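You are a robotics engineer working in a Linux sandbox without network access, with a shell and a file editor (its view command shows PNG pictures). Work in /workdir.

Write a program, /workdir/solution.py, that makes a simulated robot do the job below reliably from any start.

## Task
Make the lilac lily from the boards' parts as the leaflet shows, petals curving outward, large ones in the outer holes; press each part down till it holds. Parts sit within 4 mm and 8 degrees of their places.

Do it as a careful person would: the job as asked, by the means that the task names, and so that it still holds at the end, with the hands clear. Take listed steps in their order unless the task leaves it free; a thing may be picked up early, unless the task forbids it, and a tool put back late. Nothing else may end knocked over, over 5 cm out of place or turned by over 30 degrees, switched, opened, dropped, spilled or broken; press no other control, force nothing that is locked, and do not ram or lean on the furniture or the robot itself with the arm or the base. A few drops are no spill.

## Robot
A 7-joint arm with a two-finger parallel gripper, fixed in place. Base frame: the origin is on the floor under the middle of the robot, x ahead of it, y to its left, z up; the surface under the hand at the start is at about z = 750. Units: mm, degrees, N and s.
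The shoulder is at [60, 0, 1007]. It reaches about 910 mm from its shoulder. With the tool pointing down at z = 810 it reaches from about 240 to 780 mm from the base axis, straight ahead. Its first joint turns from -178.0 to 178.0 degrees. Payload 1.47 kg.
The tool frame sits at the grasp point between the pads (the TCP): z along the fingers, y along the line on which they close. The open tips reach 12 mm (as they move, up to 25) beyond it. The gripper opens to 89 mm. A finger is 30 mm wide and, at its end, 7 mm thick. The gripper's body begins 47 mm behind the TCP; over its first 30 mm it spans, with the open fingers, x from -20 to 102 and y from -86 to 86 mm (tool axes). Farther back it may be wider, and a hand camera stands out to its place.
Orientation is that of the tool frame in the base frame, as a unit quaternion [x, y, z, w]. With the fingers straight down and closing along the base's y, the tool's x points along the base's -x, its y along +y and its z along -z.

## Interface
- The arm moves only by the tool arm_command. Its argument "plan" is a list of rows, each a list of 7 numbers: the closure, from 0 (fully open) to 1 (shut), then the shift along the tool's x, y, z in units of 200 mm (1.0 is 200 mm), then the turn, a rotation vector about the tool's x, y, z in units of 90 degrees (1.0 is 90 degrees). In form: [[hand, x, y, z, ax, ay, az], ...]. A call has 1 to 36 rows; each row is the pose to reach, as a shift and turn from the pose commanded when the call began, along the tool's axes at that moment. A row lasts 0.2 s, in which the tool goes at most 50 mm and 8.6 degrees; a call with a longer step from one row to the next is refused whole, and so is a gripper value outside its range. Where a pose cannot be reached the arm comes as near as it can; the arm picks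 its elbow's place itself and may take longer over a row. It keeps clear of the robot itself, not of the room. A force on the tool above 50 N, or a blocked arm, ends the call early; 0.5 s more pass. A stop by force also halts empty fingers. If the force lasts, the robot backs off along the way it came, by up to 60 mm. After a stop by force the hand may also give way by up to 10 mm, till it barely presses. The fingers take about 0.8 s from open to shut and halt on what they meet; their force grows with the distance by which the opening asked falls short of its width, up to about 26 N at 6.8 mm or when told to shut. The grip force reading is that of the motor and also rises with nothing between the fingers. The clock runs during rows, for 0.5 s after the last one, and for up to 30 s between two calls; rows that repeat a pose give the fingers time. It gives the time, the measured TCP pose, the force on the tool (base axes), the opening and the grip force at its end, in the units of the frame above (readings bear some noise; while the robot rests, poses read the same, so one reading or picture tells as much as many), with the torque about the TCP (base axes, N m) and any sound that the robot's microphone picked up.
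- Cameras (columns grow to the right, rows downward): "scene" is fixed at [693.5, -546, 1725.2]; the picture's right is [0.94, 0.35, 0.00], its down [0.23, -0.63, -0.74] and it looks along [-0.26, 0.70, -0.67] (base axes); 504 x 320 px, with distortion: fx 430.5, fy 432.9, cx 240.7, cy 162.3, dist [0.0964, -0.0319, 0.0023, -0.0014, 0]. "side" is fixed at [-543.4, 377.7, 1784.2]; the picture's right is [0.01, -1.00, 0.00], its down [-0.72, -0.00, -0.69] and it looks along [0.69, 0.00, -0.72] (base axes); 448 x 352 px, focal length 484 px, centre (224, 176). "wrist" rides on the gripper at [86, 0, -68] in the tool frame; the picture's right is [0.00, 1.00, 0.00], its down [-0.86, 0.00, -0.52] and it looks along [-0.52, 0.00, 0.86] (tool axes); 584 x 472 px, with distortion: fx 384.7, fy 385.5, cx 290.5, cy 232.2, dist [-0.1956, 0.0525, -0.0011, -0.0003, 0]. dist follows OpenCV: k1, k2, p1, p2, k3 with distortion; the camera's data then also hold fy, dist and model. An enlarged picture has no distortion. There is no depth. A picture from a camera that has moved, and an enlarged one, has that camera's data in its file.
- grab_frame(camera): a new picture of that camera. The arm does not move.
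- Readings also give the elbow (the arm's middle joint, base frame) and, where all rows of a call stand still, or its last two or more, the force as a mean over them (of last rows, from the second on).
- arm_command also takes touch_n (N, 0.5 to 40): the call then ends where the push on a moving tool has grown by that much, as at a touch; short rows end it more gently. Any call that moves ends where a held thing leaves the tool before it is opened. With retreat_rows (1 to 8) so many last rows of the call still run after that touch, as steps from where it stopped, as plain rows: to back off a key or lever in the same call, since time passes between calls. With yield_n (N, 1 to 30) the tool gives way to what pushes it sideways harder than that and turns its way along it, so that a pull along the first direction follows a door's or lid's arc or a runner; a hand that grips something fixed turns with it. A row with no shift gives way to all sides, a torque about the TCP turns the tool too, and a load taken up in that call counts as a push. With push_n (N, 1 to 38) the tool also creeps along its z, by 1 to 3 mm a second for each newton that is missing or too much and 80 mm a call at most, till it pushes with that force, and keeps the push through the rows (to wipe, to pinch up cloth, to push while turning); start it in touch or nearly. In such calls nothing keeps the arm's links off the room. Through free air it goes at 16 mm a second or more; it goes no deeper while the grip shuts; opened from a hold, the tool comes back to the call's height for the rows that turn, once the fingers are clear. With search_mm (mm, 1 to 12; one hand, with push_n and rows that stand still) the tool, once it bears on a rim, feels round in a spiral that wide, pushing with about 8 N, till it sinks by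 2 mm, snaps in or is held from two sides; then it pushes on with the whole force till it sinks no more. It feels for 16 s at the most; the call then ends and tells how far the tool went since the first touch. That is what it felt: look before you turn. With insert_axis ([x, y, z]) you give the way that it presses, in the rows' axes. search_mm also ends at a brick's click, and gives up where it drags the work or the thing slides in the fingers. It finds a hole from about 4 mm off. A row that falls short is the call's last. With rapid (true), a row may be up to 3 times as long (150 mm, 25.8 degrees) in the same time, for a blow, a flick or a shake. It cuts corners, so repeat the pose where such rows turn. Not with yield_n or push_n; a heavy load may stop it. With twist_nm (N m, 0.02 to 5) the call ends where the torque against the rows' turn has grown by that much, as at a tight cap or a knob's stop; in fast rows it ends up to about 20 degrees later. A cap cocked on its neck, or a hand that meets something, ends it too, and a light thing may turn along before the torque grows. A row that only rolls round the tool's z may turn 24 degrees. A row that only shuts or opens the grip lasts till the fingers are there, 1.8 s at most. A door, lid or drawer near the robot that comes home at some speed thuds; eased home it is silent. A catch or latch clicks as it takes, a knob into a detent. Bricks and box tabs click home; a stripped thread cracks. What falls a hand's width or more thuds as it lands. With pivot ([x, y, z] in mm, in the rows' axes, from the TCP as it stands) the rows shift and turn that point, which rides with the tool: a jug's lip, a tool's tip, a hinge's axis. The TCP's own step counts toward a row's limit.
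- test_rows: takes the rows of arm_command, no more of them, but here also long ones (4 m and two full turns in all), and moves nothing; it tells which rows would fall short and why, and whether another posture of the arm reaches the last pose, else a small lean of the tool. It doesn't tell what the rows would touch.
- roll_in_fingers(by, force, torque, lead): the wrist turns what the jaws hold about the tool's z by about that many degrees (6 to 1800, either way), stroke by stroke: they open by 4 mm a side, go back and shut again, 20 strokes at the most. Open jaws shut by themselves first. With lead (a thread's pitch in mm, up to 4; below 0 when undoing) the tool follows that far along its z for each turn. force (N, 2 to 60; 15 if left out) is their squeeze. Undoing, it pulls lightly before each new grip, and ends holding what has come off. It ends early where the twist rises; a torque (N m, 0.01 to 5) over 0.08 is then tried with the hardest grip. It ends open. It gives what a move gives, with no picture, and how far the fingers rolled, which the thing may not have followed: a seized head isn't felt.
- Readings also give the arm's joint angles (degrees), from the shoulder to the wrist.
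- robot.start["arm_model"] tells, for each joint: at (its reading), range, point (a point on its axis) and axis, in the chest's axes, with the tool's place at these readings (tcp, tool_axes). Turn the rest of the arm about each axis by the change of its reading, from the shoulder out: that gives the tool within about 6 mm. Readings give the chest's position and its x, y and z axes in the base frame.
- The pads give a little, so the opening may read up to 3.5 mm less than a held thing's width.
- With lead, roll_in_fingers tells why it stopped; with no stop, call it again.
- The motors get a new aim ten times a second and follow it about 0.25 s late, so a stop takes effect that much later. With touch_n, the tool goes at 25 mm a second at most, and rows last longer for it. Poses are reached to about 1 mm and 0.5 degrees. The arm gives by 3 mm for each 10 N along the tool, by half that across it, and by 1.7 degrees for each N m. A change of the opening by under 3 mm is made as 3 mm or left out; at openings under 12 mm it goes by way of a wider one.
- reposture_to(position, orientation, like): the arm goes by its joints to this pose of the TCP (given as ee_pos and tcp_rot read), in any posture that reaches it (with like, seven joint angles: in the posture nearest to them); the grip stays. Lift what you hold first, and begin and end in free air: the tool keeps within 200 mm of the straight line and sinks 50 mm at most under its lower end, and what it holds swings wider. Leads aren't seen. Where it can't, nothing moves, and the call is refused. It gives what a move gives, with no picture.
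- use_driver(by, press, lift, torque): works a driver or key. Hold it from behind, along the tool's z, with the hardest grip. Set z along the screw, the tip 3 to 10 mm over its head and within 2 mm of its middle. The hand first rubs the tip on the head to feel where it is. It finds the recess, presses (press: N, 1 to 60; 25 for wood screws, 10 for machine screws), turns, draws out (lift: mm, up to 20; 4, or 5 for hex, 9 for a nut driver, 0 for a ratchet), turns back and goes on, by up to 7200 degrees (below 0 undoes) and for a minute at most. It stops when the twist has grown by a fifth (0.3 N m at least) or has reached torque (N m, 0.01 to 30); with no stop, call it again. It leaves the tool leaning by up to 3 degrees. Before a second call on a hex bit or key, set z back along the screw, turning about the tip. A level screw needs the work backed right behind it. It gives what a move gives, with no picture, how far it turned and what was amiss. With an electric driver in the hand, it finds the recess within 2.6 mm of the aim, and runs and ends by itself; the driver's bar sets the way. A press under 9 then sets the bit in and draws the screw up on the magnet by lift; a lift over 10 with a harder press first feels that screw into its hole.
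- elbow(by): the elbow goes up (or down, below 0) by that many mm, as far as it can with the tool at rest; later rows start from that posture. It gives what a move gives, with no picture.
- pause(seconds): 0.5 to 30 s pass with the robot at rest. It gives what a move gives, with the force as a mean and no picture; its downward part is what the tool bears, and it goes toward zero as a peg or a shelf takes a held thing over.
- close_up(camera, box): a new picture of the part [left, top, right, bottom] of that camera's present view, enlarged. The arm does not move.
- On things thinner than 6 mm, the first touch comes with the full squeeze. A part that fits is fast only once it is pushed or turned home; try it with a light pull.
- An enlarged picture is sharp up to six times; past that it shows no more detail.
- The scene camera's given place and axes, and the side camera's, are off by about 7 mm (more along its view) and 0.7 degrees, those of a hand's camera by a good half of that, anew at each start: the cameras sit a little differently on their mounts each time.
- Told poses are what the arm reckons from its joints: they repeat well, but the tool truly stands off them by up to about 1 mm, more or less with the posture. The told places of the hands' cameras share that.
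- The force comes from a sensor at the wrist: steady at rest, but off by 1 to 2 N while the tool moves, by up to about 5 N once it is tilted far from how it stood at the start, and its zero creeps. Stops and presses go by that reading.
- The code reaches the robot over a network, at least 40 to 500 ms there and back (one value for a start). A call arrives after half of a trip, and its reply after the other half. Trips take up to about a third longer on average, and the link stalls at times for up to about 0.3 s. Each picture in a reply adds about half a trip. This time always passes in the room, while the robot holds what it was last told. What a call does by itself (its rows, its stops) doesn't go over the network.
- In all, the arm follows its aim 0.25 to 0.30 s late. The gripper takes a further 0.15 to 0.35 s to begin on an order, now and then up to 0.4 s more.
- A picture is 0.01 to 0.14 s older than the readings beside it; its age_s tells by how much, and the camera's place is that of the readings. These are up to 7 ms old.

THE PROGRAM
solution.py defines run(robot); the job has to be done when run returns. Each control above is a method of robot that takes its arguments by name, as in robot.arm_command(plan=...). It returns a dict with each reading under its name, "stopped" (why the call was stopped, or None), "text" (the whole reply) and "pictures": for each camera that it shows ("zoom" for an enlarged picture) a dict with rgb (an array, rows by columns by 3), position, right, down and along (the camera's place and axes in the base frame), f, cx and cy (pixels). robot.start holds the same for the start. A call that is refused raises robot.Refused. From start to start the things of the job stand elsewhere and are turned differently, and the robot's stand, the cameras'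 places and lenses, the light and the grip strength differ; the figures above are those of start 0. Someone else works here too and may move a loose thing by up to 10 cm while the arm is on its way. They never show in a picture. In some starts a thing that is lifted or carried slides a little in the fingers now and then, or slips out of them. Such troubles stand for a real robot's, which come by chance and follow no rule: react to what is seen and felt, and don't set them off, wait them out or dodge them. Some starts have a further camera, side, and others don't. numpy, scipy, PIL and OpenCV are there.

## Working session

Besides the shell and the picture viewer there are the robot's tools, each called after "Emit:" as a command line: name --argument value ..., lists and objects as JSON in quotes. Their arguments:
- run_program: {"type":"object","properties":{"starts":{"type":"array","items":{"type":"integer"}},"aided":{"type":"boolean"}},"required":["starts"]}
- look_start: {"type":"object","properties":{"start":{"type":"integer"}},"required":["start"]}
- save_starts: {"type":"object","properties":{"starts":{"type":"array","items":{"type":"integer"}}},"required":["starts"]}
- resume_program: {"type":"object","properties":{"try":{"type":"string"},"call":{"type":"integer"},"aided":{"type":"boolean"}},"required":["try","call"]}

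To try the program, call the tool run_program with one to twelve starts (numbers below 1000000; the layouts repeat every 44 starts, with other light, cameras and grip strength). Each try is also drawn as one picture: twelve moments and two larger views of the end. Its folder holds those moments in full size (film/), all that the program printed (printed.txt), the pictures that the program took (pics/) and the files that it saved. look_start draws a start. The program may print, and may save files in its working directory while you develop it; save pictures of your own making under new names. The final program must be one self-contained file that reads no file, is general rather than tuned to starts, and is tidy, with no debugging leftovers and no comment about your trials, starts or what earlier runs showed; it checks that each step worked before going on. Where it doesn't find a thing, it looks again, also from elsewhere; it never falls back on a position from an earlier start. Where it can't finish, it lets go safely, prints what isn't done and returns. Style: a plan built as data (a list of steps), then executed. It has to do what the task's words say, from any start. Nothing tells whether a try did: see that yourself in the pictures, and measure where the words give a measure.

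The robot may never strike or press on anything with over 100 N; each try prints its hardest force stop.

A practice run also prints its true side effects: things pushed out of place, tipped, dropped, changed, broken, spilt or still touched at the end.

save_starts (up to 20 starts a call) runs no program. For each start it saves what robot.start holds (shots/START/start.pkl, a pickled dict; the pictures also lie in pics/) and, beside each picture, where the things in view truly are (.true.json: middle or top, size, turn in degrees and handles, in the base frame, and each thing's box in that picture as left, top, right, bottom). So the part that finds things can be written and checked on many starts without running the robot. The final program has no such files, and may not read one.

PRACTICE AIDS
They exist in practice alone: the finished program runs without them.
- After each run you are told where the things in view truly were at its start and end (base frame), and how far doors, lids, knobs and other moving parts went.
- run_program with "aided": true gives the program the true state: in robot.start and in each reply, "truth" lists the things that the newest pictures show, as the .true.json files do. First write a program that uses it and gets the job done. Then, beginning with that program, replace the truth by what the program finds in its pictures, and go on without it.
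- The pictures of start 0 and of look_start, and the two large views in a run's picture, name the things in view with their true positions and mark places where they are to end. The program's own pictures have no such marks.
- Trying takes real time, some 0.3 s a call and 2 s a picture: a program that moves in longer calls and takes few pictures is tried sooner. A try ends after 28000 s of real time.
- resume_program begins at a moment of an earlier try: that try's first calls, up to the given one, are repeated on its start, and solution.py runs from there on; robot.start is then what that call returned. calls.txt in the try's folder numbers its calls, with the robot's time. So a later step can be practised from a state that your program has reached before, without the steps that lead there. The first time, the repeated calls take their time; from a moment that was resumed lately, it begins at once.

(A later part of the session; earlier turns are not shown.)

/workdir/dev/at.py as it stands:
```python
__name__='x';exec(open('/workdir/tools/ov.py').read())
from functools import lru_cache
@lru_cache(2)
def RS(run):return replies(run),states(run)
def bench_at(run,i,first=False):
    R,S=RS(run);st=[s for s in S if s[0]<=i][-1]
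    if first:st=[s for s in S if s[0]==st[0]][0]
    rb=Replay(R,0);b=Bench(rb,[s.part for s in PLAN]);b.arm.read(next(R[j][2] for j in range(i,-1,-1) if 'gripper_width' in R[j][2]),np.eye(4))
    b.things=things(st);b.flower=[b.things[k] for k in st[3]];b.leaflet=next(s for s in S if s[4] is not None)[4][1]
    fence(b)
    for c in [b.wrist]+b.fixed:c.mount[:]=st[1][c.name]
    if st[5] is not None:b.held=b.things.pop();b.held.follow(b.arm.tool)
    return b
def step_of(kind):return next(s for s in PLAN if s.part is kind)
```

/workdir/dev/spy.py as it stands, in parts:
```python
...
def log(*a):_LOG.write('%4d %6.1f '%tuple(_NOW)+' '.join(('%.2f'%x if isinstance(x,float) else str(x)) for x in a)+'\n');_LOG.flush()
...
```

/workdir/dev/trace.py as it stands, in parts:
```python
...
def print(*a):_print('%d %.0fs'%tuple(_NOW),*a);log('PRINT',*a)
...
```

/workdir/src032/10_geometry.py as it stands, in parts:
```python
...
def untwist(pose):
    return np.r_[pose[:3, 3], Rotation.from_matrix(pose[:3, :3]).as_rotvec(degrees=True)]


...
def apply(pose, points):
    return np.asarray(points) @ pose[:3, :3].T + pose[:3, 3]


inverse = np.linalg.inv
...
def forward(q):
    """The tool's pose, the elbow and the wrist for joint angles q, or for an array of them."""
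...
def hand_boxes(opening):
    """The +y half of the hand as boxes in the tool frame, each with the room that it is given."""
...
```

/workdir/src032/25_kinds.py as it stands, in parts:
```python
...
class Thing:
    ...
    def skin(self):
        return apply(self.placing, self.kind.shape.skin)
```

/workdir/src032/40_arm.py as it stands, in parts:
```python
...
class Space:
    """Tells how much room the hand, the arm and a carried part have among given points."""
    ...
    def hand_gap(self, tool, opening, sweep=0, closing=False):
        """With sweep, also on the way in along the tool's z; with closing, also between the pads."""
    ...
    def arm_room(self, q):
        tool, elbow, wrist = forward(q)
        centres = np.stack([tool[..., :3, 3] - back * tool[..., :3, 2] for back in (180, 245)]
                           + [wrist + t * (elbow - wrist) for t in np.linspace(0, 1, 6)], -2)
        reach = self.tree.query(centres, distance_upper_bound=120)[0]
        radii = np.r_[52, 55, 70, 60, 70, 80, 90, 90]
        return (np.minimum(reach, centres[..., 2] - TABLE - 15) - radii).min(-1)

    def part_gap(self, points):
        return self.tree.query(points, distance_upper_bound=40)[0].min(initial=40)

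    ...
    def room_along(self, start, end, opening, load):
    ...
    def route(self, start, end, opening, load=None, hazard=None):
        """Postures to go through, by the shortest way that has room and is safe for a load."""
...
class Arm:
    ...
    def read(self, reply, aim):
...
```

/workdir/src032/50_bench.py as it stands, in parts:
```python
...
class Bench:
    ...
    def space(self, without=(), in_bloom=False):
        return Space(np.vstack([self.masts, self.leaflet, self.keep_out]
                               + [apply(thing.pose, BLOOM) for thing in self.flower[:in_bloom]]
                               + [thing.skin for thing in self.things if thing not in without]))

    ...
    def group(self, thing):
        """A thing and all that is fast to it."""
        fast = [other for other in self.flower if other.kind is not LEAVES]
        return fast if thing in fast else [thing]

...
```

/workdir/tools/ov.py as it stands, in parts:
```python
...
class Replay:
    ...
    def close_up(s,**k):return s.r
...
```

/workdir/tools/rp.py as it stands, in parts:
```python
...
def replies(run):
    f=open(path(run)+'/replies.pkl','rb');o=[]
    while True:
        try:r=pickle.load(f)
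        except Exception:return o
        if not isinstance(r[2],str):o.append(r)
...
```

```bash
cd /workdir && cat > dev/rel.py <<'E'
exec(open('/workdir/dev/at.py').read())
import glob,re
for d in sorted(glob.glob('/workdir/runs/'+sys.argv[1])):
    run=d.split('/')[-1];L=open(d+'/log.txt').read().split('\n');fin=False;kind=None
    for k,l in enumerate(L):
        if '< choose_pick' in l:kind=l.split('choose_pick ')[1].split('@')[0];z=l.split(' hold ')[1].split(' w ')[0]
        if '> line_up' in l:fin='final=True' in l
        x=re.search(r'rows 1 {} .*\] w ([\d.]+) ([\d.]+)',l)
        if fin and kind=='small petal' and x and 20<float(x.group(1))<40:
            i=int(l.split()[0]);b=bench_at(run,i-1);b.arm.read(RS(run)[0][i][2],np.eye(4));s=b.space();fin=False
            print(run[4:],i,z,[round(float(s.hand_gap(b.arm.tool,27.1+o,50)),1) for o in (-1,1,3,5)],x.groups(),L[k+1].split(' w ')[1])
E
OMP_NUM_THREADS=1 python dev/rel.py '032_start*' 2>&1 | tail -45
```

```text
start13 397 [-17.    9.8  66. ] z [ 81.9 -18.  -54.5] [20.0, 20.0, 20.0, 20.0] ('34.40', '0.10') 34.40 0.00   
start13 463 [ 0.  13.5 89.4] z [  0.   25.9 -96.6] [1.0, 1.0, 1.1, 0.2] ('26.40', '0.10') 26.40 0.10   
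start13 548 [ 0.  13.5 89.4] z [  0.   25.9 -96.6] [2.5, 2.1, 1.1, 1.0] ('26.40', '0.00') 26.40 0.00   
start13 652 [ 0.  13.5 89.4] z [  0.   25.9 -96.6] [1.5, 1.6, 1.6, 0.6] ('26.40', '0.00') 26.40 0.10   
start14 596 [ 0.   8.  93.6] z [  0.   50.  -86.6] [6.3, 6.3, 5.3, 5.4] ('26.40', '0.10') 26.40 0.20   
start14 735 [ 0.  13.5 89.4] z [  0.   25.9 -96.6] [1.4, 1.3, 1.2, 0.2] ('25.60', '0.40') 25.60 0.10   
start14 854 [ 0.  13.5 89.4] z [  0.   25.9 -96.6] [0.7, 0.8, 0.9, 0.2] ('26.00', '0.20') 25.60 0.00   
start15 454 [-18.6   7.3  61.3] z [ 81.9 -14.1 -55.6] [20.0, 20.0, 20.0, 20.0] ('22.60', '0.10') 22.60 0.10   
start15 525 [ 0.  13.5 89.4] z [  0.   25.9 -96.6] [0.7, 0.8, 0.7, -0.3] ('26.30', '0.20') 26.30 0.10   
start15 601 [-0.   4.9 85.8] z [  0.   50.  -86.6] [1.3, 1.4, 1.3, 0.3] ('25.50', '0.00') 25.50 0.00   
start15 700 [-0.  11.6 90.6] z [   0.    0. -100.] [2.2, 2.3, 1.3, 0.3] ('26.30', '0.00') 26.30 0.10   
start18 394 [18.6 13.9 72.5] z [-81.9 -22.9 -52.6] [20.0, 20.0, 20.0, 20.0] ('32.30', '0.10') 32.30 0.00   
start18 462 [ 0.  16.3 89.8] z [   0.    0. -100.] [3.3, 2.3, 1.7, 1.9] ('26.10', '0.70') 25.70 0.10   
start18 538 [ 0.  13.5 89.4] z [  0.   25.9 -96.6] [1.6, 1.4, 0.8, 0.7] ('26.40', '0.10') 26.40 0.00   
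start18 637 [-0.   7.4 90. ] z [  0.   25.9 -96.6] [2.8, 2.1, 1.1, 0.8] ('25.70', '0.00') 25.70 0.10   
start18 687 [ 0.   8.  93.6] z [  0.   50.  -86.6] [4.9, 5.0, 4.5, 4.1] ('26.10', '0.20') 25.70 0.00   
start19 287 [-21.9  10.9  69.3] z [ 81.9 -18.  -54.5] [20.0, 20.0, 20.0, 20.0] ('37.20', '0.10') 37.20 0.00   
start19 420 [ 0.  13.5 89.4] z [  0.   25.9 -96.6] [2.0, 2.1, 1.5, 0.5] ('26.00', '0.10') 26.00 0.20 pop  
start19 460 [ 0.   8.  93.6] z [  0.   50.  -86.6] [5.2, 4.8, 4.2, 4.4] ('26.00', '0.00') 26.00 0.00   
start19 630 [-0.   8.1 87.1] z [  0.   25.9 -96.6] [2.0, 1.0, 0.8, 0.6] ('25.70', '0.10') 25.70 0.10   
start19 729 [ 0.  16.3 89.8] z [   0.    0. -100.] [1.3, 1.4, 1.5, 0.6] ('25.70', '0.10') 25.70 0.00   
start20 373 [-0.  51.  87.1] z [ -7.  -98.8 -13.6] [20.0, 20.0, 20.0, 20.0] ('23.40', '0.10') 23.40 0.10   
start20 487 [ 0.  13.5 89.4] z [  0.   25.9 -96.6] [2.4, 2.5, 1.6, 0.6] ('25.50', '0.00') 25.50 0.00   
start20 563 [-0.   4.9 85.8] z [  0.   50.  -86.6] [2.0, 1.2, 0.5, 0.7] ('25.90', '0.10') 25.90 0.10   
start20 775 [ 0.  13.5 89.4] z [  0.   25.9 -96.6] [2.2, 1.2, 1.1, 1.3] ('25.90', '0.10') 25.50 0.00   
start21 473 [-17.    9.8  66. ] z [ 81.9 -18.  -54.5] [20.0, 20.0, 20.0, 20.0] ('34.40', '0.10') 34.40 0.10   
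start21 539 [-0.  -0.4 82.6] z [  0.   50.  -86.6] [2.2, 2.3, 2.2, 1.2] ('25.50', '0.00') 25.50 0.00   
start21 631 [-0.   8.1 87.1] z [  0.   25.9 -96.6] [1.9, 1.3, 1.5, 0.8] ('25.90', '0.50') 25.50 0.00   
start21 712 [ 0.  13.5 89.4] z [  0.   25.9 -96.6] [1.0, 1.0, 1.1, 0.5] ('26.30', '0.10') 26.30 0.00   
start22 520 [ 0.  13.5 89.4] z [  0.   25.9 -96.6] [1.3, 0.6, 0.7, 0.9] ('26.20', '0.10') 26.20 0.00   
start22 618 [-0.  11.6 90.6] z [   0.    0. -100.] [3.2, 2.2, 1.2, 0.8] ('25.90', '0.70') 25.50 0.00   
start22 705 [ 0.  13.5 89.4] z [  0.   25.9 -96.6] [1.6, 1.7, 1.1, 0.1] ('26.20', '0.00') 26.20 0.10   
start23 511 [-17.   13.4  71.5] z [ 81.9 -22.9 -52.6] [20.0, 20.0, 20.0, 20.0] ('33.60', '0.10') 33.60 0.00   
start23 577 [ 0.  13.5 89.4] z [  0.   25.9 -96.6] [1.2, 1.1, 1.3, 0.8] ('26.40', '0.20') 26.40 0.00   
start23 662 [ 0.  13.5 89.4] z [  0.   25.9 -96.6] [1.8, 1.9, 2.0, 1.2] ('26.40', '0.10') 26.40 0.30   
start23 760 [ 0.  16.7 92.9] z [ -0.  -25.9 -96.6] [2.3, 2.4, 1.6, 1.1] ('26.40', '0.00') 26.40 0.00   
Traceback (most recent call last):
  File "/workdir/dev/rel.py", line 11, in <module>
    print(run[4:],i,z,[round(float(s.hand_gap(b.arm.tool,27.1+o,50)),1) for o in (-1,1,3,5)],x.groups(),L[k+1].split(' w ')[1])
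                                                                                                        ~~~~~~~~~~~~~~~~~~~^^^
IndexError: list index out of range
```

```bash
cd /workdir && ls runs/032_start14 && python - <<'E'
import pickle
exec(open('/workdir/dev/at.py').read())
R,S=RS('032_start14')
for n,k,r in R[-12:]:
    if r.get('truth'):T=r['truth']
for t in T:print({k:v for k,v in t.items() if k not in('boxes','box')})
E
```

```text
calls.txt
film
film.png
log.txt
pics
printed.txt
replies.pkl
solution.py
states.pkl
{'name': 'iron stem holder', 'centre': [484.0, 394.0, 775.0], 'size': [110.0, 110.0, 50.0], 'yaw': -148.0, 'tilt': 0, 'foot_top_z': [750.0, 800.0]}
{'name': 'green leaf pair', 'centre': [485.0, 394.0, 857.0], 'size': [137.0, 23.0, 25.0], 'yaw': -15.0, 'tilt': 0, 'foot_top_z': [845.0, 870.0]}
{'name': 'large lily petal', 'centre': [479.0, 442.0, 955.0], 'size': [37.0, 73.0, 77.0], 'yaw': 7.0, 'tilt': 0, 'foot_top_z': [917.0, 994.0]}
{'name': 'large lily petal', 'centre': [445.0, 365.0, 955.0], 'size': [37.0, 73.0, 77.0], 'yaw': 126.0, 'tilt': 0, 'foot_top_z': [917.0, 994.0]}
{'name': 'large lily petal', 'centre': [529.0, 374.0, 955.0], 'size': [37.0, 73.0, 77.0], 'yaw': -114.0, 'tilt': 0, 'foot_top_z': [917.0, 994.0]}
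{'name': 'small lily petal', 'centre': [506.0, 411.0, 961.0], 'size': [27.0, 42.0, 88.0], 'yaw': -50.0, 'tilt': 0, 'foot_top_z': [917.0, 1005.0]}
{'name': 'small lily petal', 'centre': [489.0, 367.0, 961.0], 'size': [27.0, 42.0, 88.0], 'yaw': -169.0, 'tilt': 0, 'foot_top_z': [917.0, 1005.0]}
{'name': 'small lily petal', 'centre': [459.0, 405.0, 961.0], 'size': [27.0, 42.0, 88.0], 'yaw': 66.0, 'tilt': 0, 'foot_top_z': [917.0, 1005.0]}
{'name': 'taped lily stem', 'centre': [484.0, 394.0, 840.0], 'size': [12.0, 12.0, 140.0], 'yaw': -26.0, 'tilt': 0, 'foot_top_z': [770.0, 910.0]}
{'name': 'green lily calyx', 'centre': [484.0, 394.0, 915.0], 'size': [46.0, 46.0, 38.0], 'yaw': -114.0, 'tilt': 0, 'foot_top_z': [896.0, 934.0]}
{'name': 'white lily stamen bunch', 'centre': [484.0, 394.0, 970.0], 'size': [22.0, 21.0, 105.0], 'yaw': -16.0, 'tilt': 0, 'foot_top_z': [917.0, 1022.0]}
{'name': 'stem board', 'centre': [637.0, 222.0, 768.0], 'size': [240.0, 150.0, 36.0], 'yaw': -31.0, 'tilt': 0, 'foot_top_z': [750.0, 786.0]}
```

```bash
cd /workdir && cat > tools/chk.py <<'E'
exec(open('/workdir/dev/at.py').read())
import glob
for d in sorted(glob.glob('/workdir/runs/'+sys.argv[1])):
    run=d.split('/')[-1];R=replies(run)
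    T=max((r['truth'] for n,k,r in R[-12:] if r.get('truth')),key=len)
    g=lambda s:[t for t in T if s in t['name']]
    c=g('calyx')[0];w=lambda a:(a+30)%60-30
    print(run,'leaf',w(g('leaf pair')[0]['yaw']-c['yaw']),'large',[w(t['yaw']-c['yaw']) for t in g('large')],'small',[w(t['yaw']-c['yaw']) for t in g('small')],'z',sorted({t['centre'][2] for t in T if 'lily' in t['name'] or 'leaf pair' in t['name']}),'tilt',max(t['tilt'] for t in T if 'lily' in t['name'] or 'leaf pair' in t['name']),'stamen',w(g('stamen')[0]['yaw']-c['yaw']))
E
OMP_NUM_THREADS=1 python tools/chk.py '03[12]_start*'
```

```text
031_start1 leaf 0.0 large [3.0, 1.0, 1.0] small [1.0, 4.0, 1.0] z [840.0, 857.0, 915.0, 926.0, 955.0, 961.0, 970.0] tilt 0 stamen 2.0
031_start11 leaf 0.0 large [-3.0, -3.0, -2.0] small [-2.0, -1.0, -3.0] z [840.0, 857.0, 915.0, 926.0, 955.0, 961.0, 970.0] tilt 0 stamen -5.0
031_start12 leaf 0.0 large [0.0, 0.0, 0.0] small [0.0, 3.0, -1.0] z [840.0, 857.0, 915.0, 926.0, 955.0, 961.0, 970.0] tilt 0 stamen 28.0
031_start2 leaf 1.0 large [2.0, 2.0, 1.0] small [2.0, 1.0, 2.0] z [840.0, 857.0, 915.0, 926.0, 955.0, 961.0, 970.0] tilt 0 stamen 11.0
031_start3 leaf 0.0 large [-1.0, -1.0, -1.0] small [-2.0, -2.0, -1.0] z [840.0, 857.0, 915.0, 926.0, 955.0, 961.0, 970.0] tilt 0 stamen -4.0
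031_start5 leaf 0.0 large [0.0, -1.0, 0.0] small [0.0, -2.0, 1.0] z [840.0, 857.0, 915.0, 926.0, 955.0, 961.0, 970.0] tilt 0 stamen -25.0
031_start52 leaf 0.0 large [0.0, -1.0, -1.0] small [1.0, -2.0, 0.0] z [840.0, 857.0, 915.0, 926.0, 955.0, 961.0, 970.0] tilt 0 stamen -10.0
031_start9 leaf 0.0 large [-1.0, 0.0, -1.0] small [0.0, 0.0, -2.0] z [840.0, 857.0, 915.0, 926.0, 955.0, 961.0, 970.0] tilt 0 stamen -21.0
032_start13 leaf -1.0 large [0.0, 1.0, 1.0] small [3.0, 0.0, 1.0] z [840.0, 857.0, 915.0, 926.0, 955.0, 961.0, 970.0] tilt 0 stamen -2.0
032_start14 leaf -21.0 large [1.0, 0.0, 0.0] small [4.0, 5.0, 0.0] z [840.0, 857.0, 915.0, 926.0, 955.0, 961.0, 970.0] tilt 0 stamen -22.0
032_start15 leaf 2.0 large [-1.0, 0.0, 0.0] small [-3.0, 0.0, 1.0] z [840.0, 857.0, 915.0, 926.0, 955.0, 961.0, 970.0] tilt 0 stamen -22.0
032_start18 leaf -1.0 large [0.0, 0.0, -1.0] small [-3.0, 2.0, 0.0] z [840.0, 857.0, 915.0, 926.0, 955.0, 961.0, 970.0] tilt 0 stamen -22.0
032_start19 leaf 0.0 large [-1.0, 1.0, -2.0] small [-2.0, -3.0, -2.0] z [840.0, 857.0, 915.0, 926.0, 955.0, 961.0, 970.0] tilt 0 stamen -10.0
032_start20 leaf 0.0 large [0.0, 0.0, 1.0] small [0.0, -1.0, 1.0] z [840.0, 857.0, 915.0, 926.0, 955.0, 961.0, 970.0] tilt 0 stamen -6.0
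032_start21 leaf 0.0 large [-2.0, -2.0, -2.0] small [-4.0, -2.0, -3.0] z [840.0, 857.0, 915.0, 926.0, 955.0, 961.0, 970.0] tilt 0 stamen -1.0
032_start22 leaf -5.0 large [0.0, -2.0, -2.0] small [-2.0, -1.0, -3.0] z [840.0, 857.0, 915.0, 926.0, 955.0, 961.0, 970.0] tilt 0 stamen 15.0
032_start23 leaf 0.0 large [2.0, 2.0, 1.0] small [2.0, 4.0, 0.0] z [840.0, 857.0, 915.0, 926.0, 955.0, 961.0, 970.0] tilt 0 stamen 23.0
032_start25 leaf -1.0 large [-1.0, -1.0, 1.0] small [2.0, 0.0, 0.0] z [840.0, 857.0, 915.0, 926.0, 955.0, 961.0, 970.0] tilt 0 stamen -27.0
032_start26 leaf 2.0 large [0.0, 1.0, 0.0] small [-2.0, -1.0, -2.0] z [840.0, 857.0, 915.0, 926.0, 955.0, 961.0, 970.0] tilt 0 stamen 16.0
032_start27 leaf -1.0 large [0.0, -2.0, 0.0] small [-3.0, -1.0, 0.0] z [840.0, 857.0, 915.0, 926.0, 955.0, 961.0, 970.0] tilt 0 stamen -7.0
```

```bash
cd /workdir && cat > tools/yaws.py <<'E'
exec(open('/workdir/dev/at.py').read())
for run in sys.argv[1:]:
  R=replies(run);last={};print(run)
  for i,(n,k,r) in enumerate(R):
    o=[]
    for t in r.get('truth',[]):
        if any(s in t['name'] for s in('leaf pair','calyx','holder','lily stem')) and t['tilt']<1:
            if abs((t['yaw']-last.get(t['name'],(999,))[0]+180)%360-180)>1.5:o.append((t['name'].split()[-1],t['yaw'],t['centre']));last[t['name']]=(t['yaw'],)
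    if o:print(i,o)
E
OMP_NUM_THREADS=1 python tools/yaws.py 032_start14 032_start22 032_start26 032_start15
```

```text
032_start14
0 [('holder', -148.0, [484.0, 394.0, 775.0]), ('pair', -24.0, [487.0, 141.0, 762.0]), ('calyx', 64.0, [684.0, 205.0, 777.0])]
57 [('stem', -26.0, [485.0, 394.0, 840.0])]
100 [('pair', -15.0, [485.0, 394.0, 857.0])]
172 [('calyx', -113.0, [484.0, 394.0, 915.0])]
032_start22
0 [('holder', -127.0, [548.0, 371.0, 775.0]), ('pair', 34.0, [649.0, 259.0, 762.0]), ('calyx', 27.0, [672.0, 61.0, 777.0])]
43 [('stem', -33.0, [548.0, 371.0, 900.0])]
56 [('stem', -29.0, [548.0, 371.0, 840.0])]
80 [('pair', 26.0, [549.0, 370.0, 991.0])]
176 [('calyx', -149.0, [549.0, 371.0, 915.0])]
032_start26
0 [('holder', -54.0, [442.0, 229.0, 775.0]), ('pair', 126.0, [521.0, 44.0, 770.0]), ('calyx', -18.0, [771.0, -11.0, 769.0])]
91 [('stem', -49.0, [440.0, 230.0, 900.0])]
103 [('stem', -51.0, [442.0, 229.0, 840.0])]
132 [('pair', 165.0, [441.0, 229.0, 932.0])]
174 [('calyx', -15.0, [442.0, 229.0, 915.0])]
546 [('holder', 19.0, [436.0, 291.0, 775.0]), ('pair', -112.0, [437.0, 291.0, 857.0]), ('stem', 22.0, [436.0, 291.0, 840.0]), ('calyx', 58.0, [436.0, 291.0, 915.0])]
560 [('holder', -4.0, [432.0, 311.0, 775.0]), ('pair', -142.0, [432.0, 311.0, 857.0]), ('stem', 0.0, [432.0, 311.0, 840.0]), ('calyx', 36.0, [432.0, 311.0, 915.0])]
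032_start15
0 [('holder', 57.0, [550.0, 267.0, 775.0]), ('pair', 71.0, [725.0, 81.0, 770.0]), ('calyx', -170.0, [571.0, -20.0, 769.0])]
57 [('stem', -51.0, [550.0, 267.0, 840.0])]
126 [('pair', 60.0, [550.0, 268.0, 857.0])]
153 [('calyx', 179.0, [550.0, 267.0, 939.0])]
343 [('holder', 37.0, [556.0, 252.0, 775.0]), ('pair', 41.0, [555.0, 251.0, 857.0]), ('stem', -72.0, [556.0, 252.0, 840.0]), ('calyx', 159.0, [556.0, 252.0, 915.0])]
```

```bash
cd /workdir && python tools/lg.py 032_start14 85 185 | cut -c1-190 | head -60
```

```text
87 in_hand 0.81 sc 0.87 leaf pair err[-0.7 0.8 -1.1] tilt 1/1 yaw 156/-24
89 < find_again holder err[0.1 0.9 -0.8] tilt 0/0 yaw 0/-148
90 > line_up stem [0 0 75] final=True up [0 0 100] yaw -165
93 in_hand 0.66 sc 0.87 leaf pair err[-1.8 1.4 -3.7] tilt 4/1 yaw 164/-15
93 < check_hold [-1 -0.2 6.4 -1.8 4.7 0.5]
93 fit confirm 0.86 [-0.5 0.2 0 0 0 -0] stem err[-0.8 1.1 -1.3] tilt 0/0 yaw -30/-26
98 in_hand 0.73 sc 0.87 leaf pair err[-1.6 1.2 -4.6] tilt 4/3 yaw 164/-15
98 < check_hold [-1.8 -0.2 6.9 -1.8 8.2 0.6]
98 fit confirm 0.82 [0.1 0.1 0 0 0 -0] stem err[-0.6 1.2 -1.2] tilt 0/0 yaw -31/-26
98 < insert [-0.8 0.2 55.6]
105 fit confirm 0.77 [-0.4 0 0.2 0 0 0] stem err[-1 1.1 -1.1] tilt 0/0 yaw -31/-26
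105 fit inspect 0.77 leaf pair err[-0.8 1.5 -1.4] tilt 2/0 yaw 166/-15
105 < inspect True [-0.7 -1 -0.5 -1.1 -2 1.4] up [3.4 -1.9 99.9]
105 < carry_out ======== leaf pair None cpu 2.1
105 < choose_pick calyx@[685 206 812] cost 70/0 up [-0.4 -0.8 -100] hold [9.4 2.5 18] z [-68 -18 70] w 45 open 60 tilt 45 cpu 1.9
110 fit pick_up 0.46 [0.1 -2 -2.4 -2.4 -2.1 -0.5] calyx err[1.4 -0.2 14.1] tilt 177/0 yaw 130/64
119 < find_again holder err[-0.7 1.2 -0.6] tilt 0/0 yaw 0/-148
121 > line_up board [-229 -15 12] final=False up [100 0 0] yaw 135
129 fit inspect 0.55 calyx err[-18.8 1.2 -0.4] tilt 88/90 yaw -132/-91
138 < find_again board err[-1 1.2 0.1] tilt 0/0 yaw -45/-45
138 fit inspect 0.27 calyx err[-13.5 1.7 4.7] tilt 92/90 yaw -82/-91
138 < inspect False [-6.8 -2 -0.8 0.1 -1.6 11.6] up [97.9 -20 -2.8] cpu 4.6
138 < choose_pick calyx@[57 630 770] cost 45/0 up [70 -71 4.4] hold [6.9 -6.9 37] z [-50 50 -70] w 46 open 60 tilt 42
152 in_hand 0.68 sc 0.99 calyx err[2.1 1.1 3.4] tilt 89/90 yaw 87/-91
154 < find_again holder err[-0.7 1.2 -0.6] tilt 0/0 yaw 0/-148
156 > line_up stem [0 0 126] final=True up [0 0 100] yaw 16
159 in_hand 0.49 calyx err[-0.3 1.8 -0.8] tilt 0/1 yaw -14/-113
159 in_hand 0.49 calyx err[-0.3 1.8 -0.8] tilt 0/1 yaw -14/-113
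159 fit confirm 0.86 [0.8 0.4 0 0 0 0] stem err[-0.2 1.5 -1.1] tilt 0/0 yaw -31/-26
161 r10 {touch_n: 3} [487.2 386.9 946.6] F [1.3 -0.7 -0.1] w 46.00 27.20 TOUCH
161 < lower False h 12.7
162 r6 {push_n: 5.8} [487.6 386.6 940.6] F [2.9 -1.1 0.1] w 46.00 27.70
165 in_hand 0.50 sc 0.99 calyx err[0 2.2 -0.5] tilt 1/1 yaw -14/-114
165 in_hand 0.50 sc 0.99 calyx err[0 2.2 -0.5] tilt 1/1 yaw -14/-114
165 fit confirm 0.80 [-0.2 0.1 0.1 0 0 -0] stem err[-0.4 1.6 -1] tilt 0/0 yaw -31/-26
165 < insert [0.7 -1 6.5]
166 r5 {touch_n: 4} [488 386.7 935.5] F [2.6 -1.5 0.5] w 46.00 27.80 TOUCH
166 < lower False h 1.4
167 r6 {push_n: 25.8} [489.1 387 934] F [-1.9 -6.4 24.8] w 46.00 27.20 snap
168 r1 [488.9 387 934] F [-0.1 -4.7 14.8] w 46.00 27.90
169 r1 [488.3 386.8 934.2] F [2.1 -3.1 7.2] w 46.00 27.20
170 r1 [488 386.6 934.2] F [3.4 -2.1 4.2] w 46.00 27.50
171 r1 [488.1 386.6 934.2] F [3.1 -1.6 1.3] w 46.00 27.60
177 fit confirm 0.67 [0 0.5 0.3 0 0 0.1] calyx err[0.5 0.9 -0.5] tilt 0/0 yaw -14/-113
177 fit inspect 0.51 calyx err[0.1 1.6 -0.3] tilt 0/0 yaw -7/-113
185 < find_again holder err[-0.1 2.1 -0.2] tilt 0/0 yaw 0/-148
185 fit inspect 0.77 calyx err[-0.3 0.8 -0.5] tilt 0/0 yaw 5/-113
185 < inspect True [0.7 -0.8 0.2 0 -0.3 19.2] up [0.6 -0.1 100]
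185 < carry_out ======== calyx None cpu 14.4
185 < choose_pick large@[405 485 751] cost 68/0 up [-91 -24 32] hold [-13 24 61] z [81 -39 -41] w 13 open 37 tilt 31 cpu 6.5
```

```bash
cd /workdir && python tools/lg.py 032_start26 541 563 v | cut -c1-190 | head -60; python tools/lg.py 032_start22 72 112 | cut -c1-190 | head -30
```

```text
541 r3 [633.5 233.4 793.1] F [-2.2 -2.8 4.8] w 5.30 26.90
542 r2 [633.3 235.5 800.1] F [-1.4 -0.7 2.1] w 3.60 25.50
543 r5 [632.8 236.4 846.5] F [-0.6 0.1 -0.1] w 3.10 25.20
543 < check_hold [0 0 0 0 0 0]
545 < find_again holder@[442.5 229.8 749.8] err[0.4 0.8 -0.2] tilt 0/0 yaw -2/-54
546 . swing [74 19.8 6.5 97.7 -61.6 68.5 93.4] dq 100 dt 4.6 off 1
547 . swing [75.9 25.9 5.7 117.1 -73.4 59.8 120.4] dq 27 dt 1.3 off 2
547 > line_up board [-20 140 1.3] final=False up [78 39 48] yaw 71
547 < check_hold [0 0 0 0 0 -0]
548 r4 {touch_n: 4} [298.8 487.7 813] F [0.1 0.7 -0.6] w 3.10 24.90
549 r4 {touch_n: 4} [298.6 488.2 803.8] F [0.4 0.5 -0.1] w 3.10 25.00 TOUCH
549 < lower True h 1.4
550 r1 [299.3 487.8 803.9] F [0.2 0.5 -0.7] w 12.00 0.10
551 r4 [267 488 827.2] F [0 0.4 -0.7] w 12.00 0.00
552 r1 [266.7 488.1 827.4] F [0.1 0.5 -0.7] w 88.80 0.10
555 fit inspect 0.12 small@[368.1 522 761.5] err[1.8 -14.8 26.6] tilt 71/78 yaw 24/123
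556 . swing [56 23.5 -1.2 88.2 1.4 68.9 54.4] dq 74 dt 3 off 2
558 . swing [48.2 -4.1 3.7 130.1 11.9 44.4 134.1] dq 80 dt 2.8 off 4
560 . swing [63.7 17.3 4 97.2 -2.2 65.7 -81.4] dq 216 dt 5.4 off 2
563 < find_again board@[245.5 369.2 749.9] err[0.5 1.2 -0.1] tilt 0/0 yaw -46/-46
563 fit inspect 0.06 small@[343.1 531.1 756.4] err[-6.4 -12.8 29.3] tilt 68/78 yaw 20/123
563 < inspect False [-0.5 15.6 -3.9 15 1.2 -5.7] up [72.4 57.9 37.6] cpu 1.8
563 < choose_pick small@[374 534 753] err[0.8 1.9 1] tilt 78/78 yaw 123/123 cost 83/17 up [-84 -50 20] hold [-18 4.9 55] z [81 -11 -56] w 9.7 open 33 tilt 28 cpu 2.3
77 in_hand 0.84 sc 0.89 leaf pair err[0.1 0.3 0.1] tilt 0/0 yaw -146/34
79 < find_again holder err[0 -0.6 0.1] tilt 0/0 yaw -3/-127
81 > line_up stem [0 0 75] final=True up [0 0 100] yaw -120
84 in_hand 0.86 sc 0.89 leaf pair err[-0.7 -0.2 0.1] tilt 0/0 yaw -154/26
84 fit confirm 0.85 [0.2 0.2 -0.2 0 0 -0] stem err[0.4 -0.3 0.1] tilt 0/0 yaw -34/-29
89 in_hand 0.88 sc 0.88 leaf pair err[-0.4 -0.1 0.5] tilt 0/0 yaw -154/26
89 fit confirm 0.83 [0 0 0 0 0 -0.1] stem err[0.4 -0.4 0.1] tilt 0/0 yaw -35/-29
89 < insert [0.2 0.3 56.3]
96 fit confirm 0.83 [0.1 -0.1 0.1 0 0 0.1] stem err[0.4 -0.5 0.1] tilt 0/0 yaw -34/-29
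96 fit inspect 0.97 leaf pair err[0.3 -0.5 0.9] tilt 0/0 yaw -154/26
96 < inspect True [0 0 0.6 -0.1 0.2 0.7] up [-0.3 -0.2 100]
96 < carry_out ======== leaf pair None cpu 2.4
96 < choose_pick calyx@[672 60 757] cost 12/0 up [0.4 -2.7 100] hold [0 0 41] z [0 0 -100] w 45 open 60 tilt 2
110 in_hand 0.00 sc 0.48 calyx err[-63.4 -76.6 56.5] tilt 1/90 yaw 27/-40
112 > look_again (array([672.5, 61.4, 770]), 300)
```

```bash
cd /workdir && cat > /tmp/k.py <<'E'
exec(open('/workdir/dev/at.py').read())
run='032_start26';R,S=RS(run)
for i in (546,560):
    b=bench_at(run,i-1);q0=b.arm.joints;q1=np.array(R[i][2]['joint angles']);print(i,q0,q1,R[i][2]['text'][:600])
    sp=Space(np.vstack([t.skin for t in b.flower])+(0 if i==546 else np.array([-6,62,0])))
    load=apply(inverse(b.held.tool),b.held.skin[::5]) if b.held else None
    for q in np.linspace(q0,q1,12):
        t,e,w=forward(q);print(np.round(t[:3,3]),np.round(t[:3,2],2),'wrist',np.round(w),'arm %.0f hand %.0f'%(sp.arm_room(q),sp.hand_gap(t,b.arm.opening,closing=True)),'' if load is None else 'load %.0f'%sp.part_gap(apply(t,load)))
E
OMP_NUM_THREADS=1 python /tmp/k.py; tail -5 runs/032_start26/printed.txt
```

```text
546 [ 3.3 33.4 13.3 97.  29.6 47.8 -6.1] [ 74.   19.8   6.5  97.7 -61.6  68.5  93.4] time_s: 578.8
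ee_pos: [335.5, 548.0, 1010.6]
tcp_rot: [0.886, 0.111, 0.446, 0.065]
ft_force: [0.3, 0.5, -0.9]
wrist_torque: [-0.04, -0.08, -0.06]
gripper_width: 3.1
gripper_force: 24.7
joint angles: [74.0, 19.8, 6.5, 97.7, -61.6, 68.5, 93.4]
elbow: [95.0, 144.2, 1265.2]
chest position: [0.1, -0.0, 1007.2]
chest axes: [[1.0, 0.0001, 0.0], [-0.0001, 1.0, 0.0], [0.0, 0.0, 1.0]]
[632. 237. 846.] [-0.   0.5 -0.9] wrist [ 561.  121. 1066.] arm 39 hand 20 load 40
[601. 277. 846.] [-0.1  0.4 -0.9] wrist [ 544.  173. 1076.] arm 24 hand 20 load 40
[570. 311. 848.] [-0.1  0.3 -1. ] wrist [ 522.  221. 1086.] arm 28 hand 20 load 40
[540. 340. 852.] [-0.1  0.1 -1. ] wrist [ 495.  267. 1096.] arm 36 hand 19 load 40
[513. 365. 859.] [-0.  0. -1.] wrist [ 463.  310. 1106.] arm 37 hand 13 load 40
[488. 389. 869.] [ 0.1 -0.1 -1. ] wrist [ 427.  349. 1116.] arm 58 hand 20 load 40
[465. 412. 882.] [ 0.2 -0.1 -1. ] wrist [ 387.  383. 1126.] arm 240 hand 20 load 40
[443. 437. 899.] [ 0.3 -0.2 -0.9] wrist [ 344.  413. 1136.] arm 250 hand 20 load 40
[421. 462. 921.] [ 0.4 -0.2 -0.9] wrist [ 298.  437. 1146.] arm 261 hand 20 load 40
[397. 490. 946.] [ 0.6 -0.2 -0.8] wrist [ 250.  457. 1156.] arm 273 hand 20 load 40
[369. 518. 976.] [ 0.7 -0.1 -0.7] wrist [ 200.  471. 1166.] arm 286 hand 20 load 40
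[ 336.  548. 1010.] [ 0.8 -0.  -0.6] wrist [ 150.  480. 1176.] arm 300 hand 20 load 40
560 [ 48.2  -4.1   3.7 130.1  11.9  44.4 134.1] [ 63.7  17.3   4.   97.2  -2.2  65.7 -81.4] time_s: 599.1
ee_pos: [279.4, 511.7, 953.0]
tcp_rot: [0.26, 0.965, -0.002, 0.007]
ft_force: [-0.4, -0.3, -0.4]
wrist_torque: [0.04, -0.07, 0.0]
gripper_width: 88.8
gripper_force: 0.0
joint angles: [63.7, 17.3, 4.0, 97.2, -2.2, 65.7, -81.4]
elbow: [118.3, 125.0, 1270.9]
chest position: [0.1, -0.0, 1007.2]
chest axes: [[1.0, 0.0, 0.0], [0.0, 1.0, 0.0], [0.0, 0.0, 1.0]]
[332. 386. 936.] [-0.   0.2 -1. ] wrist [ 278.  279. 1164.] arm 294 hand 1 load 40
[328. 399. 938.] [-0.   0.2 -1. ] wrist [ 279.  294. 1169.] arm 297 hand -6 load 40
[324. 412. 941.] [-0.   0.2 -1. ] wrist [ 279.  310. 1173.] arm 301 hand -9 load 40
[320. 424. 943.] [-0.   0.2 -1. ] wrist [ 278.  325. 1178.] arm 303 hand 10 load 40
[315. 436. 945.] [-0.   0.1 -1. ] wrist [ 276.  340. 1181.] arm 306 hand 20 load 40
[311. 448. 947.] [-0.   0.1 -1. ] wrist [ 274.  355. 1185.] arm 308 hand 20 load 40
[306. 459. 948.] [-0.   0.1 -1. ] wrist [ 271.  370. 1188.] arm 310 hand 20 load 40
[301. 470. 949.] [-0.   0.1 -1. ] wrist [ 268.  385. 1191.] arm 312 hand 20 load 40
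[295. 481. 951.] [-0.   0.1 -1. ] wrist [ 264.  400. 1194.] arm 313 hand 20 load 40
[290. 492. 952.] [-0.  0. -1.] wrist [ 259.  415. 1196.] arm 314 hand 20 load 40
[284. 502. 952.] [ 0.  0. -1.] wrist [ 254.  429. 1198.] arm 315 hand 20 load 40
[279. 512. 953.] [ 0. -0. -1.] wrist [ 248.  443. 1200.] arm 316 hand 20 load 40
497 524s small petal: it did not find the hole
805 861s The lily is complete.
```

```bash
cd /workdir && cat > /tmp/k.py <<'E'
exec(open('/workdir/dev/at.py').read())
run='032_start26';R,S=RS(run)
i=546
b=bench_at(run,i-1);q0=b.arm.joints;q1=np.array(R[i][2]['joint angles'])
print([(t.kind.name,np.round(t.middle)) for t in b.flower])
print([(t['name'],t['centre'],t['yaw']) for t in R[545][2]['truth']])
P=np.vstack([t.skin for t in b.flower])
for q in np.linspace(q0,q1,45)[:26]:
    t,e,w=forward(q);low,high,m=hand_boxes(3);L=apply(inverse(t),P);L2=L.copy();L2[:,1]=abs(L[:,1])
    g=np.maximum(low[:,None]-L2,L2-high[:,None]).max(-1);k,j=np.unravel_index(g.argmin(),g.shape)
    print(np.round(t[:3,3]),k,round(g.min()),np.round(L[j]),np.round(P[j]),round(float(Space(P).arm_room(q))))
E
OMP_NUM_THREADS=1 python /tmp/k.py; ls runs/032_start26/film; sed -n 545,549p runs/032_start26/calls.txt | cut -c1-200
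```

```text
[('holder', array([442., 230., 767.])), ('stem', array([442., 230., 839.])), ('leaf pair', array([442., 230., 860.])), ('calyx', array([442., 230., 921.])), ('large petal', array([471., 201., 969.])), ('large petal', array([404., 219., 968.])), ('large petal', array([452., 269., 968.])), ('small petal', array([429., 244., 970.]))]
00_0s.png
01_50s.png
02_75s.png
03_110s.png
04_156s.png
05_219s.png
06_274s.png
07_385s.png
08_530s.png
09_697s.png
10_773s.png
11_861s.png
545 574.4 s close_up
546 578.8 s reposture_to
547 580.1 s reposture_to
548 581.5 s arm_command
549 583.4 s arm_commandTraceback (most recent call last):
  File "/tmp/k.py", line 6, in <module>
    print([(t['name'],t['centre'],t['yaw']) for t in R[545][2]['truth']])
                                  ~^^^^^^^
KeyError: 'yaw'
```

```bash
cd /workdir && sed -i "s/t\['yaw'\]/t.get('yaw')/" /tmp/k.py && OMP_NUM_THREADS=1 python /tmp/k.py
```

```text
[('holder', array([442., 230., 767.])), ('stem', array([442., 230., 839.])), ('leaf pair', array([442., 230., 860.])), ('calyx', array([442., 230., 921.])), ('large petal', array([471., 201., 969.])), ('large petal', array([404., 219., 968.])), ('large petal', array([452., 269., 968.])), ('small petal', array([429., 244., 970.]))]
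[('iron stem holder', [442.0, 229.0, 775.0], -54.0), ('green leaf pair', [441.0, 229.0, 857.0], 165.0), ('large lily petal', [395.0, 217.0, 955.0], 105.0), ('large lily petal', [453.0, 277.0, 955.0], -14.0), ('large lily petal', [476.0, 195.0, 955.0], -135.0), ('small lily petal', [631.0, 289.0, 821.0], 2.0), ('small lily petal', [160.0, 385.0, 768.0], 111.0), ('small lily petal', [423.0, 249.0, 961.0], 44.0), ('taped lily stem', [442.0, 229.0, 840.0], -51.0), ('green lily calyx', [442.0, 229.0, 915.0], -15.0), ('white lily stamen bunch', [580.0, -26.0, 811.0], -55.0), ('stem board', [573.0, 54.0, 768.0], -55.0), ('lilac pipe cleaner', [796.0, 423.0, 778.0], None), ('lilac pipe cleaner', [794.0, 425.0, 768.0], None), ('lilac pipe cleaner', [795.0, 430.0, 774.0], None), ('lilac pipe cleaner', [787.0, 432.0, 763.0], None)]
[632. 237. 846.] 7 68 [-125.   11.  -26.] [508. 213. 864.] 39
[624. 247. 846.] 7 61 [-118.   20.  -28.] [508. 213. 864.] 33
[616. 258. 846.] 7 54 [-111.   29.  -31.] [508. 213. 864.] 29
[609. 267. 846.] 7 47 [-104.   38.  -33.] [508. 213. 864.] 26
[601. 277. 846.] 7 45 [-102.   49.  -36.] [505. 211. 866.] 24
[593. 286. 847.] 7 42 [-99.  58. -38.] [502. 209. 867.] 23
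[585. 294. 847.] 7 43 [-100.   51. -163.] [504. 183. 990.] 23
[577. 303. 848.] 7 40 [ -97.   55. -163.] [501. 192. 992.] 25
[570. 311. 848.] 7 40 [ -97.   57. -158.] [495. 203. 991.] 28
[562. 318. 849.] 5 42 [-68.  90. -31.] [508. 216. 862.] 32
[555. 326. 850.] 7 38 [ -95.   -8. -137.] [473. 293. 992.] 38
[547. 333. 851.] 7 31 [ -88.    4. -138.] [473. 293. 992.] 38
[540. 340. 852.] 7 25 [ -82.   15. -139.] [473. 293. 992.] 36
[533. 346. 854.] 7 18 [ -75.   27. -139.] [473. 293. 992.] 36
[526. 353. 855.] 7 13 [ -70.   29. -135.] [471. 302. 990.] 36
[520. 359. 857.] 7 12 [ -68.   29. -131.] [464. 311. 988.] 36
[513. 365. 859.] 6 19 [ -56.   60. -134.] [473. 293. 992.] 37
[507. 371. 861.] 6 13 [ -50.   62. -129.] [471. 302. 990.] 40
[500. 377. 863.] 6 11 [ -46.   63. -121.] [466. 310. 986.] 44
[494. 383. 866.] 6 18 [ -47.   70. -117.] [459. 312. 986.] 50
[488. 389. 869.] 6 27 [ -40.   79. -113.] [459. 312. 986.] 58
[482. 395. 872.] 4 33 [ -34.   89. -107.] [459. 311. 986.] 66
[477. 401. 875.] 4 41 [ -28.   98. -101.] [459. 312. 986.] 235
[471. 407. 878.] 4 50 [-22. 106. -95.] [459. 312. 986.] 238
[465. 412. 882.] 4 58 [-17. 114. -87.] [459. 312. 986.] 240
[460. 418. 886.] 4 66 [-11. 122. -79.] [459. 312. 986.] 243
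```

```bash
cd /workdir && cat > /tmp/k2.py <<'E'
exec(open('/workdir/dev/at.py').read())
run='032_start26';R,S=RS(run)
b=bench_at(run,545);q0=b.arm.joints;q1=np.array(R[546][1]['like']);q2=np.array(R[547][1]['like'])
sp=b.space();load=apply(inverse(b.held.tool),b.held.skin[::5]);w=b.arm.opening
print(q0,q1,q2,[sp.room_along(q,q,w,load) for q in (q0,q1,q2)],sp.room_along(q0,q1,w,load),sp.room_along(q0,np.array(R[546][2]['joint angles']),w,load),sp.room_along(q0,q2,w,load))
print(sp.route(q0,q2,w,load,b.hazard))
print(untwist(inverse(forward(q0)[0])@b.arm.tool))
E
OMP_NUM_THREADS=1 python /tmp/k2.py; sed -n 95,170p src/10_geometry.py
```

```text
[ 3.3 33.4 13.3 97.  29.6 47.8 -6.1] [ 75.   19.8   5.3  97.9 -61.5  68.4  93.5] [ 77.2  25.9   4.2 117.1 -72.9  59.  120. ] [np.float64(4.095159803465975), np.float64(13.015741520383926), np.float64(20.0)] 1.2962749656168817 1.333506240930522 -15.573896174619996
[array([ 3. , 23.5, 12.3, 85.1, 25.9, 67.6,  4.5]), array([ 76.7,   3.2,   7.3, 102.9, -56.2,  77. ,  85. ]), array([ 77.2,  25.9,   4.2, 117.1, -72.9,  59. , 120. ])]
[ 0.5 -0.2 -0.8  0.   0.   0. ]

# ---------------------------------------------------------------- the robot's shape

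SHOULDER = np.array([60.0, 0, 1007])
UPPER_ARM = np.array([52.5, 0, 293])
FOREARM = np.array([-77.5, 0, 342.5])
HAND = np.array([-76, 0, 246.8])
JOINT_LOW = np.array([-130, -55, -100, 32, -172, -78, -172])
JOINT_HIGH = np.array([160, 105, 100, 162, 172, 145, 172])
OPEN = 88.8
CAMERA = shift([86.5, 0, -68]) @ spin(1, -31.1) @ spin(2, 90)


def forward(q):
    """The tool's pose, the elbow and the wrist for joint angles q, or for an array of them."""
    q = np.moveaxis(np.asarray(q, float), -1, 0)
    elbow = shift(SHOULDER) @ spin(2, q[0]) @ spin(1, q[1]) @ spin(2, q[2]) @ shift(UPPER_ARM)
    wrist = elbow @ spin(1, q[3]) @ shift(FOREARM)
    tool = wrist @ spin(2, q[4]) @ spin(1, q[5]) @ shift(HAND) @ spin(2, q[6] + 180)
    return tool, elbow[..., :3, 3], wrist[..., :3, 3]


def postures(tool):
    """Joint angles that reach a pose, sampled over the last joint."""
    q7 = np.arange(-164.0, 165, 2)
    hand = tool @ spin(2, -180 - q7)
    reach = tool[:3, 3] - hand[:, :3, :3] @ HAND - SHOULDER
    bend = (length(reach) ** 2 - UPPER_ARM @ UPPER_ARM - FOREARM @ FOREARM) / (
        2 * length(UPPER_ARM) * length(FOREARM))
    q7, hand, reach, bend = (a[abs(bend) < 1] for a in (q7, hand, reach, bend))
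    if not len(q7):
        return np.zeros((0, 7))
    q4 = np.degrees(np.arccos(bend)) + between(UPPER_ARM, FOREARM)
    in_forearm = spin(1, -q4)[:, :3, :3] @ UPPER_ARM + FOREARM
    in_hand = np.einsum("nji,nj->ni", hand[:, :3, :3], reach)
    cosine = in_forearm[:, 2] / np.hypot(in_hand[:, 0], in_hand[:, 2])
    found = []
    for wrist_side in (1, -1):
        q6 = wrap(np.degrees(wrist_side * np.arccos(cosine.clip(-1, 1))
                             - np.arctan2(in_hand[:, 0], in_hand[:, 2])))
        q5 = wrap(heading(in_forearm)
                  - heading(np.einsum("nij,nj->ni", spin(1, q6)[:, :3, :3], in_hand)))
        upper = hand @ spin(1, -q6) @ spin(2, -q5) @ spin(1, -q4)
        for side in (1, -1):
            q1, q2 = heading(side * upper[:, :3, 2]), side * between(upper[:, :3, 2], Z)
            q3 = heading(side * upper[:, 2, :2] * [-1, 1])
            found.append(np.c_[q1, q2, q3, q4, q5, q6, q7][abs(cosine) < 1])
    q = np.vstack(found)
    return q[((q > JOINT_LOW) & (q < JOINT_HIGH)).all(1) & (q[:, 5] > 8)]


def awkwardness(q):
    """A cost that is low with the elbow up, the wrist bent down and the joints well inside their ranges."""
    room = np.minimum(q - JOINT_LOW, JOINT_HIGH - q)
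    return (0.5 * abs(q[..., 2]) + 0.1 * abs(q[..., 4]) + 2 * (22 - q[..., 5]).clip(0, 30)
            + (18 - room).clip(0).sum(-1))


def track(q, goal):
    """The joint angles that a straight move from q to the goal ends in, or None."""
    for _ in range(25):
        poses = forward(q + 0.01 * np.eye(8, 7, -1))[0]
        error = untwist(inverse(poses[0]) @ goal) / [17, 17, 17, 1, 1, 1]
        if length(error) < 0.03:
            return q if ((q > JOINT_LOW) & (q < JOINT_HIGH)).all() else None
        change = inverse(poses[0]) @ poses[1:] * 100
        slope = np.c_[change[:, :3, 3] / 17, np.degrees(change[:, [2, 0, 1], [1, 2, 0]])]
        step = slope @ np.linalg.solve(slope.T @ slope + 1e-4 * np.eye(6), error)
        q = q + step * min(1, 8 / abs(step).max())
    return None


def tip_depth(opening):
    return np.sqrt(55 ** 2 - (min(opening, OPEN) / 2 - 8.2) ** 2) - 30.2
```

```bash
cd /workdir
cat src/10_geometry.py > solution.py; cat >> solution.py <<'E'

def run(robot):
    q0=np.array([3.3,33.4,13.3,97.,29.6,47.8,-6.1]);q1=np.array([74.0,19.8,6.5,97.7,-61.6,68.5,93.4])
    for k,q in enumerate(np.linspace(q0,q1,23)[1:13]):
        g=forward(q)[0]
        r=robot.reposture_to(position=g[:3,3].tolist(),like=q.tolist(),orientation=Rotation.from_matrix(g[:3,:3]).as_quat().tolist())
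        p=robot.close_up(camera='scene',box=[150,40,390,200])
        print(k,np.round(np.array(r['joint angles'])-q,1),r['ft_force'],[(t['centre'],t['yaw']) for t in p['truth'] if 'holder' in t['name']])
E
ls -d runs/032_start26; head -3 runs/032_start26/calls.txt
```

```text
runs/032_start26
1 3.9 s reposture_to
2 3.9 s close_up
3 5.7 s reposture_to
```

Emit:
resume_program --try "032_start26" --call 545 --aided true

```text
start 26: the program ran to its end; ended at 586 s after 24 calls; force stops 0; side effects: none; picture: runs/033_start26/film.png
truly, at the start (base frame, mm): iron stem holder middle [442.0, 229.0, 775.0], turned -54.0 degrees; green leaf pair middle [521.0, 44.0, 770.0], turned 126.0 degrees; large lily petal middle [160.0, 463.0, 762.0], turned -41.0 degrees; large lily petal middle [292.0, 451.0, 760.0], turned -169.0 degrees; large lily petal middle [331.0, 352.0, 796.0], turned -46.0 degrees; small lily petal middle [219.0, 253.0, 753.0], turned 56.0 degrees; small lily petal middle [158.0, 389.0, 768.0], turned 116.0 degrees; small lily petal middle [292.0, 263.0, 757.0], turned 179.0 degrees; taped lily stem middle [551.0, 144.0, 828.0], turned -55.0 degrees; green lily calyx middle [771.0, -11.0, 769.0], turned -18.0 degrees; white lily stamen bunch middle [580.0, -26.0, 811.0], turned -55.0 degrees; stem board middle [573.0, 54.0, 768.0], turned -55.0 degrees; petal board middle [244.0, 371.0, 763.0], turned -45.0 degrees
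truly, at the end (base frame, mm): iron stem holder middle [442.0, 229.0, 775.0], turned -54.0 degrees; green leaf pair middle [441.0, 229.0, 857.0], turned 164.0 degrees; large lily petal middle [395.0, 216.0, 955.0], turned 105.0 degrees; large lily petal middle [453.0, 277.0, 955.0], turned -14.0 degrees; large lily petal middle [476.0, 195.0, 955.0], turned -135.0 degrees; small lily petal middle [442.0, 257.0, 786.0], turned 127.0 degrees; small lily petal middle [159.0, 387.0, 767.0], turned 113.0 degrees; small lily petal middle [423.0, 249.0, 961.0], turned 44.0 degrees; taped lily stem middle [442.0, 229.0, 840.0], turned -51.0 degrees; green lily calyx middle [442.0, 229.0, 915.0], turned -15.0 degrees; white lily stamen bunch middle [580.0, -26.0, 811.0], turned -55.0 degrees; lily leaflet middle [607.0, 547.0, 926.0], turned -48.0 degrees; petal board middle [245.0, 371.0, 763.0], turned -47.0 degrees; pink pipe cleaner flower middle [373.0, 628.0, 769.0], turned -39.0 degrees; lilac pipe cleaner middle [784.0, 434.0, 759.0]; lilac pipe cleaner middle [787.0, 432.0, 763.0]
truly, parts that move: glue gun trigger turns from 0 (shut) to 22 (open) degrees: -0 at the start, -0 to -0 on the way, -0 at the end
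0 [ 0.1  0.1 -0.2 -0.1  0.2  0.4 -0.3] [-0.5, 0.0, 0.0] [([442.0, 229.0, 775.0], -54.0)]
1 [ 0.7 -0.2 -0.9  0.   0.5  0.  -0.5] [-0.4, -0.2, -0.3] [([442.0, 229.0, 775.0], -54.0)]
2 [ 1.  -0.  -1.3  0.   1.2  0.1 -1.1] [-0.3, -0.1, -0.1] [([442.0, 229.0, 775.0], -54.0)]
3 [-0.4 -0.   0.2  0.2  0.1 -0.2 -0.2] [-0.7, -0.1, -0.4] [([442.0, 229.0, 775.0], -54.0)]
4 [ 0.3 -0.1 -0.5  0.   0.3 -0.  -0.2] [-0.5, -0.1, -0.3] [([442.0, 229.0, 775.0], -54.0)]
5 [ 0.8 -0.2 -1.   0.2  0.6 -0.1 -0.3] [-0.2, -0.1, -0.9] [([442.0, 229.0, 775.0], -54.0)]
6 [ 1.1 -0.1 -1.6  0.1  1.  -0.2 -0.9] [-0.5, -0.2, 0.0] [([442.0, 229.0, 775.0], -54.0)]
7 [ 1.8 -0.3 -2.1 -0.1  1.1  0.2 -0.8] [-0.7, 0.1, -0.2] [([442.0, 229.0, 775.0], -54.0)]
8 [-0.  -0.2 -0.1  0.3  0.3 -0.3 -0.5] [-0.4, -0.2, -0.3] [([442.0, 229.0, 775.0], -54.0)]
9 [ 0.6 -0.2 -0.7  0.3  0.5 -0.2 -0.1] [-0.1, -0.3, -0.3] [([442.0, 229.0, 775.0], -54.0)]
10 [ 1.  -0.3 -1.1  0.4  0.4 -0.4 -0.1] [-0.1, 0.2, 0.1] [([442.0, 229.0, 775.0], -54.0)]
11 [ 0.9 -0.2 -1.4  0.2  0.9 -0.4 -0.6] [-0.2, 0.1, -0.5] [([442.0, 229.0, 775.0], -54.0)]
```

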